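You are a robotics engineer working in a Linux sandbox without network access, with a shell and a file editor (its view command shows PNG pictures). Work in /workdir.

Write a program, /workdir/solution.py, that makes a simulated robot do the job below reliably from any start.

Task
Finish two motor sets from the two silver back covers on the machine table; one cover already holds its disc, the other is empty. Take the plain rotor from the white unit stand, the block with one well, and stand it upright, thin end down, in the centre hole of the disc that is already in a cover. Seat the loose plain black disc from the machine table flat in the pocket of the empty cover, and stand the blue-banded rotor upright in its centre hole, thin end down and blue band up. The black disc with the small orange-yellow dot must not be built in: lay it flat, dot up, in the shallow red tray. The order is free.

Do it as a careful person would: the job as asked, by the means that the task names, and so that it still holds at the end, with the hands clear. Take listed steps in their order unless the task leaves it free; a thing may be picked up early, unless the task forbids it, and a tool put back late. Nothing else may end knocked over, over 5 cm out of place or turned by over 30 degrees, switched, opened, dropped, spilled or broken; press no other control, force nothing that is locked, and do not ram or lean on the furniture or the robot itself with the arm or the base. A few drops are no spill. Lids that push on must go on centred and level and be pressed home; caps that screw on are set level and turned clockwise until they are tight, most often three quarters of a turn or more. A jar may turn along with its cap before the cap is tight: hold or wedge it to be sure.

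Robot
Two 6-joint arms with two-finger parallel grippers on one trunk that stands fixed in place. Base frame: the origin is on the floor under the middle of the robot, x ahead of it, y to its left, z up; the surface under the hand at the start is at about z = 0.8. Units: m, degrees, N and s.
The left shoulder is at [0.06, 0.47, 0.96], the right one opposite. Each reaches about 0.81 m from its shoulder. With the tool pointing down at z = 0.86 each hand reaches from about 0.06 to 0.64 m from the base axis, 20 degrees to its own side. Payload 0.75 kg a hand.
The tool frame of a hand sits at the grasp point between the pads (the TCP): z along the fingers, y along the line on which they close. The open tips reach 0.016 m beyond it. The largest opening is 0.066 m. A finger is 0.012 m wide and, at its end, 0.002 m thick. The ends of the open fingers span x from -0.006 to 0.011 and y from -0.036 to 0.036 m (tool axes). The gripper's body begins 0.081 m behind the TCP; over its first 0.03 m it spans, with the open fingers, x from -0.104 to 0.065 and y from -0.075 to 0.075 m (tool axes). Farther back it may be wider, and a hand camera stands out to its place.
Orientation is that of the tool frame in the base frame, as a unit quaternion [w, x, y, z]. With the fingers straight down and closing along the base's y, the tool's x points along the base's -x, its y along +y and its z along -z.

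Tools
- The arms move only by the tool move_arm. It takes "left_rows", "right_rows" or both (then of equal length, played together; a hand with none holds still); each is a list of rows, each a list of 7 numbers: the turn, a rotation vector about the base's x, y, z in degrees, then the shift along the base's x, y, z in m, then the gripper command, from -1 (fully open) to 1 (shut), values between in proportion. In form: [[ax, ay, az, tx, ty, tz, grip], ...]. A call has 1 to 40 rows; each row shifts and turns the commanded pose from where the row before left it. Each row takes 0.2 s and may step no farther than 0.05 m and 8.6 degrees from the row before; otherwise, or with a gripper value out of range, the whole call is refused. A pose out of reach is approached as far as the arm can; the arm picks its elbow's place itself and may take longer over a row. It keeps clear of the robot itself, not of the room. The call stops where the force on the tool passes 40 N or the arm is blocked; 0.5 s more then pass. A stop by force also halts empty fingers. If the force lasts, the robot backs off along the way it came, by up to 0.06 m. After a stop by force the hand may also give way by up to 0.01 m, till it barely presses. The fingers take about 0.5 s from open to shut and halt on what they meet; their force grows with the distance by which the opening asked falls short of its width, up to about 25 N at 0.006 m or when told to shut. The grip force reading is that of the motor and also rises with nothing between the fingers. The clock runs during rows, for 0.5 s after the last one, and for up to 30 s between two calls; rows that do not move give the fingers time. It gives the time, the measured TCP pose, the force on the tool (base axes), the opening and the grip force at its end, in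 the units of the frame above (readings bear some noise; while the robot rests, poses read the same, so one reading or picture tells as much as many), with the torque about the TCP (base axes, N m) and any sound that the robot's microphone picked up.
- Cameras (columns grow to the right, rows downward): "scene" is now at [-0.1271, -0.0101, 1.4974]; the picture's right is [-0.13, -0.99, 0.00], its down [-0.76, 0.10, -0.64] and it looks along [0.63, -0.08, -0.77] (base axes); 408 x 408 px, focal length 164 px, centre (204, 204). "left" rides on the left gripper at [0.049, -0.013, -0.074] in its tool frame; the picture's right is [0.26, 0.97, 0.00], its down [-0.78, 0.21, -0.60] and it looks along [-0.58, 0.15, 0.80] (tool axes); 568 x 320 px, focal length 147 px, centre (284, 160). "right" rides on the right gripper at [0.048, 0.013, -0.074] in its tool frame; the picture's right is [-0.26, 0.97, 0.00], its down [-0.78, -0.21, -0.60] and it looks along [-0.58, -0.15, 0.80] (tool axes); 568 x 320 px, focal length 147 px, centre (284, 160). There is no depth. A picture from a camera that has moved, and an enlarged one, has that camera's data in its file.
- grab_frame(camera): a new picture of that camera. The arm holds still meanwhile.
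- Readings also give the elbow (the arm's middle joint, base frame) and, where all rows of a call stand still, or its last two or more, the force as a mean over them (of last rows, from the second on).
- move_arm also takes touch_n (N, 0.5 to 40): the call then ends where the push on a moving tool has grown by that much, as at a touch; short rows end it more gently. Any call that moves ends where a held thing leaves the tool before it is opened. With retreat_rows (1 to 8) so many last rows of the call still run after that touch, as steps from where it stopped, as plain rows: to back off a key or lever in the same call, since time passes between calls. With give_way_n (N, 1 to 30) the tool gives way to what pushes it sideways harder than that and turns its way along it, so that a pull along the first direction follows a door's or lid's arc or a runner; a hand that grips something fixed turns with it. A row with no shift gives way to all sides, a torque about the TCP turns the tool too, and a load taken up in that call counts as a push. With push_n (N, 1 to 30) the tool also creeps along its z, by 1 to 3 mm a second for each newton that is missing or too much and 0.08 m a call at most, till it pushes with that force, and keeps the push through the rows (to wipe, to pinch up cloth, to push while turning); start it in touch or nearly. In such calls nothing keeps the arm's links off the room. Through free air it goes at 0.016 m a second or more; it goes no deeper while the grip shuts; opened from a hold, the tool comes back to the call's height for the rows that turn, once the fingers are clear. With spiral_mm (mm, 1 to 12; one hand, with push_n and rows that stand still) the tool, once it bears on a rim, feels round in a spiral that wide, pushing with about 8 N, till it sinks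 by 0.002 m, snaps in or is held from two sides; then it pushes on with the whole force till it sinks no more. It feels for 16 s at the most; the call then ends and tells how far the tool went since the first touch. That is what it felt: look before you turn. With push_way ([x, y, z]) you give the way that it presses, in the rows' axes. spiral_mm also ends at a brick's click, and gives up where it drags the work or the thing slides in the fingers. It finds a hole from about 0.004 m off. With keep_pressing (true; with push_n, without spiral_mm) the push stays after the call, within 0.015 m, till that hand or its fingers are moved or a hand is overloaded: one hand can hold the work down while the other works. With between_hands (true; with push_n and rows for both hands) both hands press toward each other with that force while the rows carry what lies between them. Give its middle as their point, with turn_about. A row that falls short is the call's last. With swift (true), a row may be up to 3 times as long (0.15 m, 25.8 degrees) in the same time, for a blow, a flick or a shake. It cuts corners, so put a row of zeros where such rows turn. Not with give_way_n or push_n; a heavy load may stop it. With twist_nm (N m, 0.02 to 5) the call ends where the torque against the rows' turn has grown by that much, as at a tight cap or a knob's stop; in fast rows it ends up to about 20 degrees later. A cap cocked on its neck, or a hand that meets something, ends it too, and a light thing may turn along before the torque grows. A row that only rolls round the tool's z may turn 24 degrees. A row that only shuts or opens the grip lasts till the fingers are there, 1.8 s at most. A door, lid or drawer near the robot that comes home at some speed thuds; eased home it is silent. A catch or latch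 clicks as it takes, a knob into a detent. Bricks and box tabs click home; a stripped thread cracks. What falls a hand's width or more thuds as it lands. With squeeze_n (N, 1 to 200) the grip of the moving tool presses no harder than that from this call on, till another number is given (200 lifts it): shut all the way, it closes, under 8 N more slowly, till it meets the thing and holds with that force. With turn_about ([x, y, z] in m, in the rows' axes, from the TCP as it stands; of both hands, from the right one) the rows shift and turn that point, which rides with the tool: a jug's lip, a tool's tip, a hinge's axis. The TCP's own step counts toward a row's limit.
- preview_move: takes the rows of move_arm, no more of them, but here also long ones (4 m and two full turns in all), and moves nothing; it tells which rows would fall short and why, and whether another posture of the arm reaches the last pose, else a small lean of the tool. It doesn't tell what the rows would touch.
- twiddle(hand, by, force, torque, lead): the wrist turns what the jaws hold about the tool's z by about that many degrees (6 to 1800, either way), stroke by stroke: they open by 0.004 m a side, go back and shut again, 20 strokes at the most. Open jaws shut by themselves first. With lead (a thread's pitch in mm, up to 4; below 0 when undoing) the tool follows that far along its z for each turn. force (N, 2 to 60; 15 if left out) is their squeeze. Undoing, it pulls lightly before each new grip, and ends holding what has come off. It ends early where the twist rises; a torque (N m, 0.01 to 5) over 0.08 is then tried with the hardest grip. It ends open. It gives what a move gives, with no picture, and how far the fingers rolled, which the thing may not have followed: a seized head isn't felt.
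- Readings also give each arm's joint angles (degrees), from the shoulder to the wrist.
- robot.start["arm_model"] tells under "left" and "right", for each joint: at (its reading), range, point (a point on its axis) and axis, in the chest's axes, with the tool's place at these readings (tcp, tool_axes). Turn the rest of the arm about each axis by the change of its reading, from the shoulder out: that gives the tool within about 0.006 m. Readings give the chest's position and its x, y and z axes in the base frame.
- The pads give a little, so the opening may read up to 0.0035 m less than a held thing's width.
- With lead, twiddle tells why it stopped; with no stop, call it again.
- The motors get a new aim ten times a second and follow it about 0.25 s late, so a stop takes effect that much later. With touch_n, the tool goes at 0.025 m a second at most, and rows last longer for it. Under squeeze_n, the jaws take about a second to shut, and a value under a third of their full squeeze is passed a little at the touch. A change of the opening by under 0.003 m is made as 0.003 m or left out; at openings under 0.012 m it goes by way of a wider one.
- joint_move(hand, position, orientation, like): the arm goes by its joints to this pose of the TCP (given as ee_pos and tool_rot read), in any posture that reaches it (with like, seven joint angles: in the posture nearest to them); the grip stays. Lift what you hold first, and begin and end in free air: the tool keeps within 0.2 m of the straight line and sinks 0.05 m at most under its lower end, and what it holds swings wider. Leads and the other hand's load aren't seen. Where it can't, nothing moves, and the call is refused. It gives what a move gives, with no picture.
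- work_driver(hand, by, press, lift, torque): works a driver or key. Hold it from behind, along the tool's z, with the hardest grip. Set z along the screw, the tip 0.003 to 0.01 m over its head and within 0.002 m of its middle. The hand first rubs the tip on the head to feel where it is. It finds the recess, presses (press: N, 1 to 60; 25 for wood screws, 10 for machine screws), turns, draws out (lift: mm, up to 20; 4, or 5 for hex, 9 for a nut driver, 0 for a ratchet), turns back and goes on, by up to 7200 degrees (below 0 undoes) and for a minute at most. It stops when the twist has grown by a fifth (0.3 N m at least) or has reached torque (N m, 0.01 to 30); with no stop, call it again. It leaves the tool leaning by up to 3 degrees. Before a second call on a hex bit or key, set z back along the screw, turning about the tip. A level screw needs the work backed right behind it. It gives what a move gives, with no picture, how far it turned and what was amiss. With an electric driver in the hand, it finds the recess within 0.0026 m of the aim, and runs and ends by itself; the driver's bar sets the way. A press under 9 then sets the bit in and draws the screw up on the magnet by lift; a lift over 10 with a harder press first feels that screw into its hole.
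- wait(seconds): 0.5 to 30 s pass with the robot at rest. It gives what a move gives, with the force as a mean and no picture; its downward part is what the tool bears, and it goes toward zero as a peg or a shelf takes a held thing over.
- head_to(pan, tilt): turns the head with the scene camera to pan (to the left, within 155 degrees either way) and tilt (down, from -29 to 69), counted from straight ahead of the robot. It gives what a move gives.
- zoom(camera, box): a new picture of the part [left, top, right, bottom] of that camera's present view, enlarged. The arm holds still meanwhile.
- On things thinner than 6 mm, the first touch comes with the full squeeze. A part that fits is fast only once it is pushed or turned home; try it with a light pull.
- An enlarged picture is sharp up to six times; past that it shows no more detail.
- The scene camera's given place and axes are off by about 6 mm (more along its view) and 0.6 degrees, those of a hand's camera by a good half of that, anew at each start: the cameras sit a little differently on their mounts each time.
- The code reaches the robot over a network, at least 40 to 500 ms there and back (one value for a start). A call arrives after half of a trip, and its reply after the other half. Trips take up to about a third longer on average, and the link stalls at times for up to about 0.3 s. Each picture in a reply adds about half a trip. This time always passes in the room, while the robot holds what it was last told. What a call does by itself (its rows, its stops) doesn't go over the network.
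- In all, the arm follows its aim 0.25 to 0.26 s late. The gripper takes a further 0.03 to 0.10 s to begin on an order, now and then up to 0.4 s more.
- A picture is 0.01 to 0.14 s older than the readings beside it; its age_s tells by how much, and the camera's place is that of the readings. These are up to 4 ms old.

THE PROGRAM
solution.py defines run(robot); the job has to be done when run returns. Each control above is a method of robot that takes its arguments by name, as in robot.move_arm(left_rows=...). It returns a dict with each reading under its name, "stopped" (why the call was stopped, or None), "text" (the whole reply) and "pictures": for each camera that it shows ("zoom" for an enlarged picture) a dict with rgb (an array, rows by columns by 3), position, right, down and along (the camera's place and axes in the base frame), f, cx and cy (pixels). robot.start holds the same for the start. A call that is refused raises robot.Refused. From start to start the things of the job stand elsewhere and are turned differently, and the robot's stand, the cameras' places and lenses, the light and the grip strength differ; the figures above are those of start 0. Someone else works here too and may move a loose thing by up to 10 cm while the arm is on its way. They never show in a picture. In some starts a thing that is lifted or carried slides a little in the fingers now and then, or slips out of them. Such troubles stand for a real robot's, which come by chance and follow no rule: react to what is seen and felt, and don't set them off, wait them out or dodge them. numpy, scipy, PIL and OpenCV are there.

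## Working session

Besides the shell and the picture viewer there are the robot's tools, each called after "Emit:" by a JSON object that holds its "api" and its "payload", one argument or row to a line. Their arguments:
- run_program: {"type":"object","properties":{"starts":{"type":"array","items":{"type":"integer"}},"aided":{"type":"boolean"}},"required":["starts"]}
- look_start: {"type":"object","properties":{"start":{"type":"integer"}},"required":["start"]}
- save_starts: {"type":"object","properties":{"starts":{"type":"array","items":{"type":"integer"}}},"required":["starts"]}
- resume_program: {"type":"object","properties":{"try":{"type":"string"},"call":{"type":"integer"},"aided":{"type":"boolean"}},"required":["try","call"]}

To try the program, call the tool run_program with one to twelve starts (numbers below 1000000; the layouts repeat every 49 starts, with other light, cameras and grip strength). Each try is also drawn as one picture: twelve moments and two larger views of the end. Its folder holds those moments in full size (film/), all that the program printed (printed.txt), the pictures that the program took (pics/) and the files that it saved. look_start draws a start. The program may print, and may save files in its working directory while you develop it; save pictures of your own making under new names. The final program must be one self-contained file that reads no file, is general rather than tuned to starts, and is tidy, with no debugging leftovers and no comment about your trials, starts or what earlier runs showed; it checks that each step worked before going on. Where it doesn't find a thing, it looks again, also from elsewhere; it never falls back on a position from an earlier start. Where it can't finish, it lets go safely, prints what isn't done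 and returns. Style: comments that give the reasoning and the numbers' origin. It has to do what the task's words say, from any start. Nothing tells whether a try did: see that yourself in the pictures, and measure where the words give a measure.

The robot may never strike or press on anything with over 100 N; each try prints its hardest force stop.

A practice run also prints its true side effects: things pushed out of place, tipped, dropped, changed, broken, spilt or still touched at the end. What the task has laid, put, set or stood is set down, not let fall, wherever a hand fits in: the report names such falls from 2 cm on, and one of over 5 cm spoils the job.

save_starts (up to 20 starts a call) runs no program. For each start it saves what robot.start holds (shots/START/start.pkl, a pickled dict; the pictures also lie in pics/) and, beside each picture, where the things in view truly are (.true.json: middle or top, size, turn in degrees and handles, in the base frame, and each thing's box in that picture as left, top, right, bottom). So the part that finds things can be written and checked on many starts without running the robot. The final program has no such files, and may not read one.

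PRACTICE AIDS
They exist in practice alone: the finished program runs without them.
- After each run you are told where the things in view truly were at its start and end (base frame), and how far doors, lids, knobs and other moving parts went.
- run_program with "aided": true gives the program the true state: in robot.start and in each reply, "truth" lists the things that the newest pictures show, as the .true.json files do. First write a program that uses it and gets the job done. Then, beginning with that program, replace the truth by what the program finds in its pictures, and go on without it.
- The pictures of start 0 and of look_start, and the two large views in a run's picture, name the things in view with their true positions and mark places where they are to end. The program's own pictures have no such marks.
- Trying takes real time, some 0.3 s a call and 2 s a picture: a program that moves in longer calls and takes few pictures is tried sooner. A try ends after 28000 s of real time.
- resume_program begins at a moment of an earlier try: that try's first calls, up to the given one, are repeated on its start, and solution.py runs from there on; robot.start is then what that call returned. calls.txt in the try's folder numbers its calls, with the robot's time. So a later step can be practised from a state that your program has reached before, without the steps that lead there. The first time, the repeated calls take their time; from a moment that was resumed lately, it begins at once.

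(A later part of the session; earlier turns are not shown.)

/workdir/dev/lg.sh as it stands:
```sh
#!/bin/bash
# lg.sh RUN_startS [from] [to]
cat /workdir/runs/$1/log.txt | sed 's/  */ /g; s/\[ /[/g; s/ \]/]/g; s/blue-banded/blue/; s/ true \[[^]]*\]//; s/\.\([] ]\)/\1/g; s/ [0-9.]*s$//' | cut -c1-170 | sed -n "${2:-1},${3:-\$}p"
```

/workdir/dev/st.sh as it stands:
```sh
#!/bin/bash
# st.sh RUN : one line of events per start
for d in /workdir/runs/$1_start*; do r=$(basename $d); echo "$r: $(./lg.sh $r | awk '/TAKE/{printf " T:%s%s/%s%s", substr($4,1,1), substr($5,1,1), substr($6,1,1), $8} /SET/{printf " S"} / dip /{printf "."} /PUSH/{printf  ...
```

Emit:
{"api": "run_program", "payload": {
  "starts": [16,17,18,19,20,21,22,23],
  "aided": true
}}

```text
start 16: the program ran to its end; ended at 264 s after 170 calls; force stops 1, the hardest at 40 N; side effects: none; picture: runs/026_start16/film.png
truly, at the start (base frame, m): rotor middle [0.477, 0.115, 0.912], turned -90.0 degrees; inertia disc bore top [0.415, 0.28, 0.798], turned -102.0 degrees; inertia disc middle [0.304, -0.148, 0.804], turned -123.0 degrees; back cover pocket top [0.435, -0.078, 0.813], turned 8.0 degrees; blue banded rotor middle [0.455, -0.202, 0.82], turned -90.0 degrees; inertia disc bore top [0.304, -0.148, 0.785], turned 60.0 degrees; test disc middle [0.32, 0.173, 0.806], turned -69.0 degrees; red reject tray top [0.712, -0.182, 0.803], turned 92.0 degrees; back cover middle [0.435, -0.078, 0.812], turned 10.0 degrees; bench scale middle [0.41, -0.4, 0.809], turned -90.0 degrees; bench scale tare button middle [0.324, -0.455, 0.819], slid to -0.0 (shut 0.0, open 0.002); arbor press ram middle [0.66, -0.4, 1.123], slid to 0.0 (shut 0.0, open 0.039); top drawer middle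 [0.436, 0.676, 0.637], slid to 0.0 (shut 0.0, open 0.34); back button middle [0.572, 0.45, 0.839], slid to -0.0 (shut 0.0, open 0.004); white unit stand middle [0.477, 0.115, 0.834], turned -90.0 degrees; red reject tray middle [0.712, -0.182, 0.815], turned 92.0 degrees
truly, at the end (base frame, m): rotor middle [0.414, 0.28, 0.88], turned 78.0 degrees; inertia disc bore top [0.415, 0.28, 0.798], turned -102.0 degrees; inertia disc middle [0.436, -0.079, 0.817], turned -76.0 degrees; back cover pocket top [0.436, -0.079, 0.813], turned 8.0 degrees; blue banded rotor middle [0.436, -0.079, 0.88], turned 84.0 degrees; inertia disc bore top [0.436, -0.079, 0.798], turned 107.0 degrees; test disc middle [0.688, -0.184, 0.81], turned -114.0 degrees; red reject tray top [0.712, -0.182, 0.803], turned 92.0 degrees; bench scale tare button middle [0.324, -0.455, 0.819], slid to -0.0 (shut 0.0, open 0.002); bench scale middle [0.41, -0.4, 0.809], turned -90.0 degrees; gauge measure button middle [0.345, -0.618, 0.842], slid to -0.0 (shut 0.0, open 0.004); gauge probe middle [0.4, -0.694, 0.955], slid to -0.0 (shut 0.0, open 0.06); inertia disc middle [0.415, 0.28, 0.817], turned -90.0 degrees; back cover middle [0.415, 0.28, 0.812], turned -90.0 degrees; back button middle [0.572, 0.45, 0.839], slid to -0.0 (shut 0.0, open 0.004); arbor press ram middle [0.66, -0.4, 1.123], slid to 0.0 (shut 0.0, open 0.039)
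truly, parts that move: bench scale tare button slides from 0 (shut) to 2 (open) mm: -0 at the start, -0 to -0 on the way, -0 at the end; arbor press ram slides from 0 (shut) to 39 (open) mm: 0 at the start, 0 to 0 on the way, 0 at the end; top drawer slides from 0 (shut) to 340 (open) mm: 0 at the start, 0 to 0 on the way, 0 at the end; back button slides from 0 (shut) to 4 (open) mm: -0 at the start, -0 to -0 on the way, -0 at the end; gauge measure button slides from 0 (shut) to 4 (open) mm: -0 at the start, -0 to -0 on the way, -0 at the end; gauge probe slides from 0 (shut) to 60 (open) mm: -0 at the start, -0 to -0 on the way, -0 at the end; arbor press lever turns from 0 (shut) to 90 (open) degrees: -0 at the start, -0 to -0 on the way, -0 at the end; press button slides from 0 (shut) to 4 (open) mm: -0 at the start, -0 to -0 on the way, -0 at the end
the right camera does not show the plain disc where it should be
the right arm stopped: stopped in row 3 (right hand): the force on the tool passed its limit at 40 N (the readings are from after the stop); the commanded pose is now the measured one

start 17: the program ran to its end; ended at 340 s after 223 calls; force stops 0; side effects: none; picture: runs/026_start17/film.png
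truly, at the start (base frame, m): rotor middle [0.477, 0.065, 0.912], turned -90.0 degrees; inertia disc bore top [0.415, 0.23, 0.798], turned -102.0 degrees; inertia disc middle [0.315, -0.169, 0.804], turned -174.0 degrees; back cover pocket top [0.466, -0.154, 0.813], turned 106.0 degrees; blue banded rotor middle [0.455, -0.252, 0.82], turned -90.0 degrees; inertia disc bore top [0.315, -0.169, 0.785], turned 9.0 degrees; test disc middle [0.339, 0.125, 0.806], turned -109.0 degrees; red reject tray top [0.709, -0.255, 0.803], turned 159.0 degrees; back cover middle [0.466, -0.154, 0.812], turned 108.0 degrees; bench scale middle [0.41, -0.45, 0.809], turned -90.0 degrees; white unit stand middle [0.477, 0.065, 0.834], turned -90.0 degrees; green rack middle [0.595, 0.01, 0.811], turned -90.0 degrees; bench scale tare button middle [0.324, -0.505, 0.819], slid to -0.0 (shut 0.0, open 0.002); red reject tray middle [0.709, -0.255, 0.815], turned 159.0 degrees; arbor press ram middle [0.66, -0.45, 1.123], slid to 0.0 (shut 0.0, open 0.039); top drawer middle [0.436, 0.626, 0.637], slid to 0.0 (shut 0.0, open 0.34)
truly, at the end (base frame, m): rotor middle [0.415, 0.231, 0.88], turned -15.0 degrees; inertia disc bore top [0.415, 0.231, 0.798], turned -102.0 degrees; inertia disc middle [0.466, -0.156, 0.817], turned 141.0 degrees; back cover pocket top [0.465, -0.156, 0.813], turned 110.0 degrees; blue banded rotor middle [0.466, -0.155, 0.88], turned 84.0 degrees; inertia disc bore top [0.466, -0.156, 0.798], turned -36.0 degrees; test disc middle [0.686, -0.249, 0.81], turned 102.0 degrees; red reject tray top [0.709, -0.255, 0.803], turned 159.0 degrees; bench scale tare button middle [0.324, -0.505, 0.819], slid to -0.0 (shut 0.0, open 0.002); bench scale middle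 [0.41, -0.45, 0.809], turned -90.0 degrees; gauge measure button middle [0.345, -0.668, 0.842], slid to -0.0 (shut 0.0, open 0.004); inertia disc middle [0.415, 0.231, 0.817], turned -90.0 degrees; back cover middle [0.415, 0.23, 0.812], turned -90.0 degrees; gauge probe middle [0.4, -0.744, 0.955], slid to -0.0 (shut 0.0, open 0.06); arbor press ram middle [0.66, -0.45, 1.123], slid to 0.0 (shut 0.0, open 0.039); press power switch middle [0.576, 0.25, 0.844], turned to 90.0 degrees (shut 0.0, open 90.0)
truly, parts that move: bench scale tare button slides from 0 (shut) to 2 (open) mm: -0 at the start, -0 to -0 on the way, -0 at the end; arbor press ram slides from 0 (shut) to 39 (open) mm: 0 at the start, 0 to 0 on the way, 0 at the end; top drawer slides from 0 (shut) to 340 (open) mm: 0 at the start, 0 to 0 on the way, 0 at the end; gauge measure button slides from 0 (shut) to 4 (open) mm: -0 at the start, -0 to -0 on the way, -0 at the end; arbor press lever turns from 0 (shut) to 90 (open) degrees: -0 at the start, -0 to -0 on the way, -0 at the end; gauge air valve turns from 0 (shut) to 90 (open) degrees: 0 at the start, 0 to 0 on the way, 0 at the end; press power switch turns from 0 (shut) to 90 (open) degrees: 90 at the start, 90 to 90 on the way, 90 at the end; index button slides from 0 (shut) to 4 (open) mm: -0 at the start, -0 to -0 on the way, -0 at the end
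the right arm stopped: stopped in row 8 (right hand): the held thing left the tool; the commanded pose is now the measured one
the plain disc is not in the fingers, which read 0 mm
the right arm stopped: stopped in row 8 (right hand): the held thing left the tool; the commanded pose is now the measured one
the dotted disc is not in the fingers, which read 0 mm
the right arm stopped: stopped in row 27 (right hand): the held thing left the tool; the commanded pose is now the measured one
the dotted disc is not in the fingers, which read 0 mm

start 18: the program ran to its end; ended at 272 s after 178 calls; force stops 1, the hardest at 40 N; side effects: none; picture: runs/026_start18/film.png
truly, at the start (base frame, m): rotor middle [0.527, 0.065, 0.912], turned -90.0 degrees; inertia disc bore top [0.465, 0.23, 0.798], turned -102.0 degrees; inertia disc middle [0.35, -0.11, 0.804], turned 96.0 degrees; back cover pocket top [0.495, -0.075, 0.813], turned 20.0 degrees; blue banded rotor middle [0.505, -0.252, 0.82], turned -90.0 degrees; inertia disc bore top [0.35, -0.11, 0.785], turned -81.0 degrees; test disc middle [0.399, 0.072, 0.806], turned -80.0 degrees; red reject tray top [0.698, -0.262, 0.803], turned -19.0 degrees; back cover middle [0.495, -0.075, 0.812], turned 22.0 degrees; top drawer middle [0.486, 0.626, 0.637], slid to 0.0 (shut 0.0, open 0.34); bench scale middle [0.46, -0.45, 0.809], turned -90.0 degrees; bench scale tare button middle [0.374, -0.505, 0.819], slid to -0.0 (shut 0.0, open 0.002); white unit stand middle [0.527, 0.065, 0.834], turned -90.0 degrees; back button middle [0.622, 0.4, 0.839], slid to -0.0 (shut 0.0, open 0.004)
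truly, at the end (base frame, m): rotor middle [0.466, 0.229, 0.88], turned -102.0 degrees; inertia disc bore top [0.466, 0.229, 0.798], turned -102.0 degrees; inertia disc middle [0.496, -0.073, 0.817], turned 88.0 degrees; back cover pocket top [0.496, -0.073, 0.813], turned 20.0 degrees; blue banded rotor middle [0.497, -0.073, 0.88], turned 72.0 degrees; inertia disc bore top [0.496, -0.073, 0.798], turned -89.0 degrees; test disc middle [0.701, -0.26, 0.81], turned -150.0 degrees; red reject tray top [0.698, -0.262, 0.803], turned -19.0 degrees; bench scale tare button middle [0.374, -0.505, 0.819], slid to -0.0 (shut 0.0, open 0.002); bench scale middle [0.46, -0.45, 0.809], turned -90.0 degrees; gauge measure button middle [0.395, -0.668, 0.842], slid to -0.0 (shut 0.0, open 0.004); inertia disc middle [0.466, 0.229, 0.817], turned -90.0 degrees; back cover middle [0.465, 0.229, 0.812], turned -90.0 degrees; back button middle [0.622, 0.4, 0.839], slid to -0.0 (shut 0.0, open 0.004); press button middle [0.622, 0.35, 0.839], slid to -0.0 (shut 0.0, open 0.004); arbor press ram middle [0.71, -0.45, 1.123], slid to 0.0 (shut 0.0, open 0.039)
truly, parts that move: top drawer slides from 0 (shut) to 340 (open) mm: 0 at the start, 0 to 0 on the way, 0 at the end; bench scale tare button slides from 0 (shut) to 2 (open) mm: -0 at the start, -0 to -0 on the way, -0 at the end; back button slides from 0 (shut) to 4 (open) mm: -0 at the start, -0 to -0 on the way, -0 at the end; gauge measure button slides from 0 (shut) to 4 (open) mm: -0 at the start, -0 to -0 on the way, -0 at the end; gauge probe slides from 0 (shut) to 60 (open) mm: -0 at the start, -0 to -0 on the way, -0 at the end; arbor press ram slides from 0 (shut) to 39 (open) mm: 0 at the start, 0 to 0 on the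 way, 0 at the end; arbor press lever turns from 0 (shut) to 90 (open) degrees: -0 at the start, -0 to -0 on the way, -0 at the end; press button slides from 0 (shut) to 4 (open) mm: -0 at the start, -0 to -0 on the way, -0 at the end
the right arm stopped: stopped in row 9 (right hand): the held thing left the tool; the commanded pose is now the measured one
the dotted disc is not in the fingers, which read 0 mm
the right arm stopped: stopped in row 4 (right hand): the force on the tool passed its limit at 40 N (the readings are from after the stop); the commanded pose is now the measured one

start 19: the program ran to its end; ended at 266 s after 155 calls; force stops 0; side effects: none; picture: runs/026_start19/film.png
truly, at the start (base frame, m): rotor middle [0.477, 0.115, 0.912], turned -90.0 degrees; inertia disc bore top [0.415, 0.28, 0.798], turned -102.0 degrees; inertia disc middle [0.318, -0.086, 0.804], turned 130.0 degrees; back cover pocket top [0.453, -0.107, 0.813], turned -97.0 degrees; blue banded rotor middle [0.455, -0.202, 0.82], turned -90.0 degrees; inertia disc bore top [0.318, -0.086, 0.785], turned -47.0 degrees; test disc middle [0.428, -0.018, 0.806], turned 81.0 degrees; red reject tray top [0.646, -0.223, 0.803], turned 82.0 degrees; back cover middle [0.453, -0.107, 0.812], turned -95.0 degrees; bench scale middle [0.41, -0.4, 0.809], turned -90.0 degrees; top drawer middle [0.436, 0.676, 0.637], slid to 0.0 (shut 0.0, open 0.34); white unit stand middle [0.477, 0.115, 0.834], turned -90.0 degrees; bench scale tare button middle [0.324, -0.455, 0.819], slid to -0.0 (shut 0.0, open 0.002); red reject tray middle [0.646, -0.223, 0.815], turned 82.0 degrees; green rack middle [0.595, 0.06, 0.811], turned -90.0 degrees; arbor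 press ram middle [0.66, -0.4, 1.123], slid to 0.0 (shut 0.0, open 0.039)
truly, at the end (base frame, m): rotor middle [0.416, 0.28, 0.88], turned -111.0 degrees; inertia disc bore top [0.416, 0.28, 0.798], turned -102.0 degrees; inertia disc middle [0.455, -0.105, 0.817], turned 111.0 degrees; back cover pocket top [0.454, -0.105, 0.813], turned -97.0 degrees; blue banded rotor middle [0.455, -0.104, 0.88], turned 85.0 degrees; inertia disc bore top [0.455, -0.105, 0.798], turned -66.0 degrees; test disc middle [0.642, -0.225, 0.81], turned 42.0 degrees; red reject tray top [0.646, -0.223, 0.803], turned 82.0 degrees; bench scale tare button middle [0.324, -0.455, 0.819], slid to -0.0 (shut 0.0, open 0.002); bench scale middle [0.41, -0.4, 0.809], turned -90.0 degrees; gauge measure button middle [0.345, -0.618, 0.842], slid to -0.0 (shut 0.0, open 0.004); gauge probe middle [0.4, -0.694, 0.955], slid to -0.0 (shut 0.0, open 0.06); inertia disc middle [0.416, 0.28, 0.817], turned -90.0 degrees; back cover middle [0.415, 0.28, 0.812], turned -90.0 degrees; arbor press ram middle [0.66, -0.4, 1.123], slid to 0.0 (shut 0.0, open 0.039); press power switch middle [0.576, 0.3, 0.844], turned to 90.0 degrees (shut 0.0, open 90.0)
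truly, parts that move: top drawer slides from 0 (shut) to 340 (open) mm: 0 at the start, 0 to 0 on the way, 0 at the end; bench scale tare button slides from 0 (shut) to 2 (open) mm: -0 at the start, -0 to -0 on the way, -0 at the end; arbor press ram slides from 0 (shut) to 39 (open) mm: 0 at the start, 0 to 0 on the way, 0 at the end; gauge measure button slides from 0 (shut) to 4 (open) mm: -0 at the start, -0 to -0 on the way, -0 at the end; gauge probe slides from 0 (shut) to 60 (open) mm: -0 at the start, -0 to -0 on the way, -0 at the end; arbor press lever turns from 0 (shut) to 90 (open) degrees: -0 at the start, -0 to -0 on the way, -0 at the end; gauge air valve turns from 0 (shut) to 90 (open) degrees: 0 at the start, 0 to 0 on the way, 0 at the end; press power switch turns from 0 (shut) to 90 (open) degrees: 90 at the start, 90 to 90 on the way, 90 at the end

start 20: the program ran to its end; ended at 495 s after 363 calls; force stops 1, the hardest at 40 N; side effects: none; picture: runs/026_start20/film.png
truly, at the start (base frame, m): rotor middle [0.477, 0.065, 0.912], turned -90.0 degrees; inertia disc bore top [0.415, 0.23, 0.798], turned -102.0 degrees; inertia disc middle [0.315, -0.074, 0.804], turned 95.0 degrees; back cover pocket top [0.477, -0.085, 0.813], turned -16.0 degrees; blue banded rotor middle [0.455, -0.253, 0.82], turned -90.0 degrees; inertia disc bore top [0.315, -0.074, 0.785], turned -82.0 degrees; test disc middle [0.361, 0.119, 0.806], turned -10.0 degrees; red reject tray top [0.701, -0.228, 0.803], turned 139.0 degrees; back cover middle [0.477, -0.085, 0.812], turned -14.0 degrees; white unit stand middle [0.477, 0.065, 0.834], turned -90.0 degrees; index button middle [0.572, 0.45, 0.839], slid to -0.0 (shut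 0.0, open 0.004); bench scale middle [0.41, -0.45, 0.809], turned -90.0 degrees; top drawer middle [0.436, 0.626, 0.637], slid to 0.0 (shut 0.0, open 0.34); green rack middle [0.595, 0.01, 0.811], turned -90.0 degrees; back button middle [0.572, 0.4, 0.839], slid to -0.0 (shut 0.0, open 0.004); bench scale tare button middle [0.324, -0.505, 0.819], slid to -0.0 (shut 0.0, open 0.002)
truly, at the end (base frame, m): rotor middle [0.415, 0.23, 0.88], turned -103.0 degrees; inertia disc bore top [0.415, 0.23, 0.798], turned -102.0 degrees; inertia disc middle [0.475, -0.085, 0.817], turned 83.0 degrees; back cover pocket top [0.474, -0.085, 0.813], turned -16.0 degrees; blue banded rotor middle [0.475, -0.085, 0.88], turned 68.0 degrees; inertia disc bore top [0.475, -0.085, 0.798], turned -94.0 degrees; test disc middle [0.643, -0.234, 0.81], turned -124.0 degrees; red reject tray top [0.696, -0.229, 0.803], turned 139.0 degrees; bench scale tare button middle [0.324, -0.505, 0.819], slid to -0.0 (shut 0.0, open 0.002); bench scale middle [0.41, -0.45, 0.809], turned -90.0 degrees; gauge measure button middle [0.345, -0.668, 0.842], slid to -0.0 (shut 0.0, open 0.004); index button middle [0.572, 0.45, 0.839], slid to -0.0 (shut 0.0, open 0.004); inertia disc middle [0.415, 0.23, 0.817], turned -90.0 degrees; back cover middle [0.415, 0.23, 0.812], turned -90.0 degrees; gauge probe middle [0.4, -0.744, 0.955], slid to -0.0 (shut 0.0, open 0.06); arbor press ram middle [0.66, -0.45, 1.123], slid to 0.0 (shut 0.0, open 0.039)
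truly, parts that move: index button slides from 0 (shut) to 4 (open) mm: -0 at the start, -0 to -0 on the way, -0 at the end; top drawer slides from 0 (shut) to 340 (open) mm: 0 at the start, 0 to 0 on the way, 0 at the end; back button slides from 0 (shut) to 4 (open) mm: -0 at the start, -0 to -0 on the way, -0 at the end; bench scale tare button slides from 0 (shut) to 2 (open) mm: -0 at the start, -0 to -0 on the way, -0 at the end; gauge measure button slides from 0 (shut) to 4 (open) mm: -0 at the start, -0 to -0 on the way, -0 at the end; gauge probe slides from 0 (shut) to 60 (open) mm: -0 at the start, -0 to -0 on the way, -0 at the end; arbor press ram slides from 0 (shut) to 39 (open) mm: 0 at the start, 0 to 0 on the way, 0 at the end; arbor press lever turns from 0 (shut) to 90 (open) degrees: -0 at the start, -0 to -0 on the way, -0 at the end
the right arm stopped: stopped in row 14 (right hand): the held thing left the tool; the commanded pose is now the measured one
the plain disc is not in the fingers, which read 0 mm
the right arm stopped: stopped in row 32 (right hand): the held thing left the tool; the commanded pose is now the measured one
the dotted disc is not in the fingers, which read 0 mm
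the dotted disc is not in the fingers, which read 0 mm
the rotor does not go into the disc
the right arm stopped: stopped in row 4 (right hand): the force on the tool passed its limit at 40 N (the readings are from after the stop); the commanded pose is now the measured one

start 21: the program ran to its end; ended at 239 s after 152 calls; force stops 0; side effects: none; picture: runs/026_start21/film.png
truly, at the start (base frame, m): rotor middle [0.477, 0.015, 0.912], turned -90.0 degrees; inertia disc bore top [0.415, 0.18, 0.798], turned -102.0 degrees; inertia disc middle [0.32, -0.13, 0.804], turned 166.0 degrees; back cover pocket top [0.471, -0.17, 0.813], turned 134.0 degrees; blue banded rotor middle [0.455, -0.302, 0.82], turned -90.0 degrees; inertia disc bore top [0.32, -0.13, 0.785], turned -11.0 degrees; test disc middle [0.299, 0.077, 0.806], turned -110.0 degrees; red reject tray top [0.654, -0.297, 0.803], turned 76.0 degrees; inertia disc middle [0.415, 0.18, 0.817], turned -90.0 degrees; back cover middle [0.471, -0.17, 0.812], turned 136.0 degrees; white unit stand middle [0.477, 0.015, 0.834], turned -90.0 degrees; back cover middle [0.415, 0.18, 0.812], turned -90.0 degrees; press power switch middle [0.576, 0.2, 0.844], turned to 90.0 degrees (shut 0.0, open 90.0); red emergency stop middle [0.615, 0.145, 0.858], slid to 0.0 (shut 0.0, open 0.008); bench scale middle [0.41, -0.5, 0.809], turned -90.0 degrees; counter reset button middle [0.572, 0.25, 0.839], slid to -0.0 (shut 0.0, open 0.004)
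truly, at the end (base frame, m): rotor middle [0.415, 0.179, 0.88], turned -176.0 degrees; inertia disc bore top [0.415, 0.18, 0.798], turned -102.0 degrees; inertia disc middle [0.471, -0.17, 0.817], turned 133.0 degrees; back cover pocket top [0.471, -0.17, 0.813], turned 134.0 degrees; blue banded rotor middle [0.472, -0.169, 0.88], turned 83.0 degrees; inertia disc bore top [0.471, -0.17, 0.798], turned -44.0 degrees; test disc middle [0.651, -0.297, 0.81], turned -159.0 degrees; red reject tray top [0.654, -0.297, 0.803], turned 76.0 degrees; bench scale middle [0.41, -0.5, 0.809], turned -90.0 degrees; bench scale tare button middle [0.324, -0.555, 0.819], slid to -0.0 (shut 0.0, open 0.002); index button middle [0.572, 0.4, 0.839], slid to -0.0 (shut 0.0, open 0.004); arbor press ram middle [0.66, -0.5, 1.123], slid to 0.0 (shut 0.0, open 0.039); gauge measure button middle [0.345, -0.718, 0.842], slid to -0.0 (shut 0.0, open 0.004); inertia disc middle [0.415, 0.18, 0.817], turned -90.0 degrees; back cover middle [0.415, 0.18, 0.812], turned -90.0 degrees; counter reset button middle [0.572, 0.25, 0.839], slid to -0.0 (shut 0.0, open 0.004)
truly, parts that move: press power switch turns from 0 (shut) to 90 (open) degrees: 90 at the start, 90 to 90 on the way, 90 at the end; red emergency stop slides from 0 (shut) to 8 (open) mm: 0 at the start, 0 to 0 on the way, 0 at the end; counter reset button slides from 0 (shut) to 4 (open) mm: -0 at the start, -0 to -0 on the way, -0 at the end; bench scale tare button slides from 0 (shut) to 2 (open) mm: -0 at the start, -0 to -0 on the way, -0 at the end; index button slides from 0 (shut) to 4 (open) mm: -0 at the start, -0 to -0 on the way, -0 at the end; gauge measure button slides from 0 (shut) to 4 (open) mm: -0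 at the start, -0 to -0 on the way, -0 at the end; arbor press ram slides from 0 (shut) to 39 (open) mm: 0 at the start, 0 to 0 on the way, 0 at the end; back button slides from 0 (shut) to 4 (open) mm: -0 at the start, -0 to -0 on the way, -0 at the end

start 22: the program ran to its end; ended at 453 s after 253 calls; force stops 0; side effects: none; picture: runs/026_start22/film.png
truly, at the start (base frame, m): rotor middle [0.527, 0.065, 0.912], turned -90.0 degrees; inertia disc bore top [0.465, 0.23, 0.798], turned -102.0 degrees; inertia disc middle [0.366, -0.19, 0.804], turned -171.0 degrees; back cover pocket top [0.505, -0.141, 0.813], turned 81.0 degrees; blue banded rotor middle [0.505, -0.252, 0.82], turned -90.0 degrees; inertia disc bore top [0.366, -0.19, 0.785], turned 12.0 degrees; test disc middle [0.375, -0.034, 0.806], turned 27.0 degrees; red reject tray top [0.733, -0.23, 0.803], turned 61.0 degrees; back cover middle [0.505, -0.141, 0.812], turned 83.0 degrees; bench scale middle [0.46, -0.45, 0.809], turned -90.0 degrees; bench scale tare button middle [0.374, -0.505, 0.819], slid to -0.0 (shut 0.0, open 0.002); arbor press ram middle [0.71, -0.45, 1.123], slid to 0.0 (shut 0.0, open 0.039); top drawer middle [0.486, 0.626, 0.637], slid to 0.0 (shut 0.0, open 0.34); back button middle [0.622, 0.4, 0.839], slid to -0.0 (shut 0.0, open 0.004); red reject tray middle [0.733, -0.23, 0.815], turned 61.0 degrees; arbor press lever middle [0.716, -0.495, 1.228], turned to -0.0 degrees (shut 0.0, open 90.0)
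truly, at the end (base frame, m): rotor middle [0.466, 0.23, 0.88], turned -109.0 degrees; inertia disc bore top [0.465, 0.23, 0.798], turned -102.0 degrees; inertia disc middle [0.533, -0.154, 0.817], turned 156.0 degrees; back cover pocket top [0.534, -0.155, 0.813], turned 50.0 degrees; blue banded rotor middle [0.211, -0.908, 0.02], turned 84.0 degrees; inertia disc bore top [0.533, -0.154, 0.798], turned -21.0 degrees; test disc middle [0.7, -0.241, 0.81], turned 41.0 degrees; red reject tray top [0.73, -0.229, 0.803], turned 61.0 degrees; bench scale tare button middle [0.374, -0.505, 0.819], slid to -0.0 (shut 0.0, open 0.002); bench scale middle [0.46, -0.45, 0.809], turned -90.0 degrees; gauge measure button middle [0.395, -0.668, 0.842], slid to -0.0 (shut 0.0, open 0.004); inertia disc middle [0.465, 0.23, 0.817], turned -90.0 degrees; back cover middle [0.465, 0.23, 0.812], turned -90.0 degrees; index button middle [0.622, 0.45, 0.839], slid to -0.0 (shut 0.0, open 0.004); back button middle [0.622, 0.4, 0.839], slid to -0.0 (shut 0.0, open 0.004); press button middle [0.622, 0.35, 0.839], slid to -0.0 (shut 0.0, open 0.004)
truly, parts that move: bench scale tare button slides from 0 (shut) to 2 (open) mm: -0 at the start, -0 to -0 on the way, -0 at the end; arbor press ram slides from 0 (shut) to 39 (open) mm: 0 at the start, 0 to 0 on the way, 0 at the end; top drawer slides from 0 (shut) to 340 (open) mm: 0 at the start, 0 to 0 on the way, 0 at the end; back button slides from 0 (shut) to 4 (open) mm: -0 at the start, -0 to -0 on the way, -0 at the end; arbor press lever turns from 0 (shut) to 90 (open) degrees: -0 at the start, -0 to -0 on the way, -0 at the end; gauge measure button slides from 0 (shut) to 4 (open) mm: -0 at the start, -0 to -0 on the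 way, -0 at the end; gauge probe slides from 0 (shut) to 60 (open) mm: -0 at the start, -0 to -0 on the way, -0 at the end; index button slides from 0 (shut) to 4 (open) mm: -0 at the start, -0 to -0 on the way, -0 at the end
the right camera does not show the plain disc where it should be
the blue-banded rotor is not in the fingers, which read 18 mm
Not done: the blue-banded rotor is not seen in place in the plain disc.

start 23: the program ran to its end; ended at 266 s after 175 calls; force stops 1, the hardest at 40 N; side effects: none; picture: runs/026_start23/film.png
truly, at the start (base frame, m): rotor middle [0.477, 0.115, 0.912], turned -90.0 degrees; inertia disc bore top [0.415, 0.28, 0.798], turned -102.0 degrees; inertia disc middle [0.336, -0.114, 0.804], turned -107.0 degrees; back cover pocket top [0.448, -0.009, 0.813], turned 141.0 degrees; blue banded rotor middle [0.455, -0.202, 0.82], turned -90.0 degrees; inertia disc bore top [0.336, -0.114, 0.785], turned 76.0 degrees; test disc middle [0.309, -0.023, 0.806], turned -133.0 degrees; red reject tray top [0.703, -0.223, 0.803], turned -13.0 degrees; index button middle [0.572, 0.5, 0.839], slid to -0.0 (shut 0.0, open 0.004); back cover middle [0.448, -0.009, 0.812], turned 143.0 degrees; top drawer middle [0.436, 0.676, 0.637], slid to 0.0 (shut 0.0, open 0.34); back button middle [0.572, 0.45, 0.839], slid to -0.0 (shut 0.0, open 0.004); bench scale middle [0.41, -0.4, 0.809], turned -90.0 degrees; bench scale tare button middle [0.324, -0.455, 0.819], slid to -0.0 (shut 0.0, open 0.002); white unit stand middle [0.477, 0.115, 0.834], turned -90.0 degrees; press button middle [0.572, 0.4, 0.839], slid to -0.0 (shut 0.0, open 0.004)
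truly, at the end (base frame, m): rotor middle [0.416, 0.279, 0.88], turned -6.0 degrees; inertia disc bore top [0.415, 0.28, 0.798], turned -102.0 degrees; inertia disc middle [0.45, -0.011, 0.817], turned -62.0 degrees; back cover pocket top [0.45, -0.011, 0.813], turned 141.0 degrees; blue banded rotor middle [0.451, -0.01, 0.88], turned 83.0 degrees; inertia disc bore top [0.45, -0.011, 0.798], turned 121.0 degrees; test disc middle [0.679, -0.218, 0.81], turned -98.0 degrees; red reject tray top [0.703, -0.223, 0.803], turned -13.0 degrees; bench scale tare button middle [0.324, -0.455, 0.819], slid to -0.0 (shut 0.0, open 0.002); bench scale middle [0.41, -0.4, 0.809], turned -90.0 degrees; gauge measure button middle [0.345, -0.618, 0.842], slid to -0.0 (shut 0.0, open 0.004); gauge probe middle [0.4, -0.694, 0.955], slid to -0.0 (shut 0.0, open 0.06); inertia disc middle [0.415, 0.28, 0.817], turned -90.0 degrees; back cover middle [0.415, 0.28, 0.812], turned -90.0 degrees; back button middle [0.572, 0.45, 0.839], slid to -0.0 (shut 0.0, open 0.004); press button middle [0.572, 0.4, 0.839], slid to -0.0 (shut 0.0, open 0.004)
truly, parts that move: index button slides from 0 (shut) to 4 (open) mm: -0 at the start, -0 to -0 on the way, -0 at the end; top drawer slides from 0 (shut) to 340 (open) mm: 0 at the start, 0 to 0 on the way, 0 at the end; back button slides from 0 (shut) to 4 (open) mm: -0 at the start, -0 to -0 on the way, -0 at the end; bench scale tare button slides from 0 (shut) to 2 (open) mm: -0 at the start, -0 to -0 on the way, -0 at the end; press button slides from 0 (shut) to 4 (open) mm: -0 at the start, -0 to -0 on the way, -0 at the end; gauge measure button slides from 0 (shut) to 4 (open) mm: -0 at the start, -0 to -0 on the way, -0 at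 the end; gauge probe slides from 0 (shut) to 60 (open) mm: -0 at the start, -0 to -0 on the way, -0 at the end; arbor press ram slides from 0 (shut) to 39 (open) mm: 0 at the start, 0 to 0 on the way, 0 at the end
the right camera does not show the plain disc where it should be
the right arm stopped: stopped in row 23 (right hand): the force on the tool passed its limit at 40 N (the readings are from after the stop); the commanded pose is now the measured one
```

```bash
cd /workdir/dev; ls; wc -l parts/*; ./st.sh 026
```

```text
__pycache__
base.py
build.sh
cal.py
ed.py
fing.py
fing2.py
hooks.py
lg.sh
lib.py
m1.py
m2.py
m3.py
mkx.py
mont.py
off.py
parts
parts_024
plot.py
pnp.py
show.py
st.sh
t10.py
t11.py
t12.py
t13.py
t14.py
t15.py
t16.py
t17.py
t18.py
t19.py
t20.py
t21.py
t22.py
t23.py
t6.py
t7.py
t8.py
t9.py
vis0.py
x_fric.py
x_lift.py
  178 parts/10_geometry.py
  122 parts/20_pictures.py
  280 parts/30_shapes.py
  148 parts/40_belief.py
  211 parts/50_arm.py
  371 parts/60_world.py
  229 parts/70_plans.py
  384 parts/80_job.py
 1923 total
026_start16:  | T:pr/l45 S.. T:pd/r5 ! | T:pd/r15 S. T:dd/r35 S. T:br/r55 S ! S.. |
026_start17:  | T:pr/l45 S.. T:pd/r5 S ! ! | T:pd/r15 S... T:dd/r35 S ! ! | T:dd/r35 S ! ! | T:dd/r25 S. T:br/r55 S.. |
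026_start18:  | T:pr/l50 S... T:pd/r15 S. T:dd/r35 S ! ! | T:dd/r35 S... T:br/r65 S ! S.. |
026_start19:  | T:pr/l45 S.. T:pd/r15 S. T:dd/r15 S. T:br/r65 S... |
026_start20:  | T:pr/l50 S.. T:pd/r15 S ! ! | T:pd/r5 S. T:dd/r35 S ! ! | T:dd/r25 ! | T:br/r60 S.................. ! S......... ! S.. |
026_start21:  | T:pr/l45 S.. T:pd/r5 S. T:dd/r15 S. T:br/r60 S... |
026_start22:  | T:pr/l50 S.. T:pd/r5 ! | T:pd/r15 S. T:dd/r35 S... T:br/r65 S ! miss:blue | SEARCH miss:blue miss:blue miss:blue | SEARCH miss:blue miss:blue miss:blue | SEARCH miss:blue miss:blue miss:blue | SEARCH miss:blue miss:blue miss:blue | !
026_start23:  | T:pr/l45 S.. T:pd/r15 ! | T:pd/r15 S. T:dd/r35 S. T:br/r55 S ! S.. |
```

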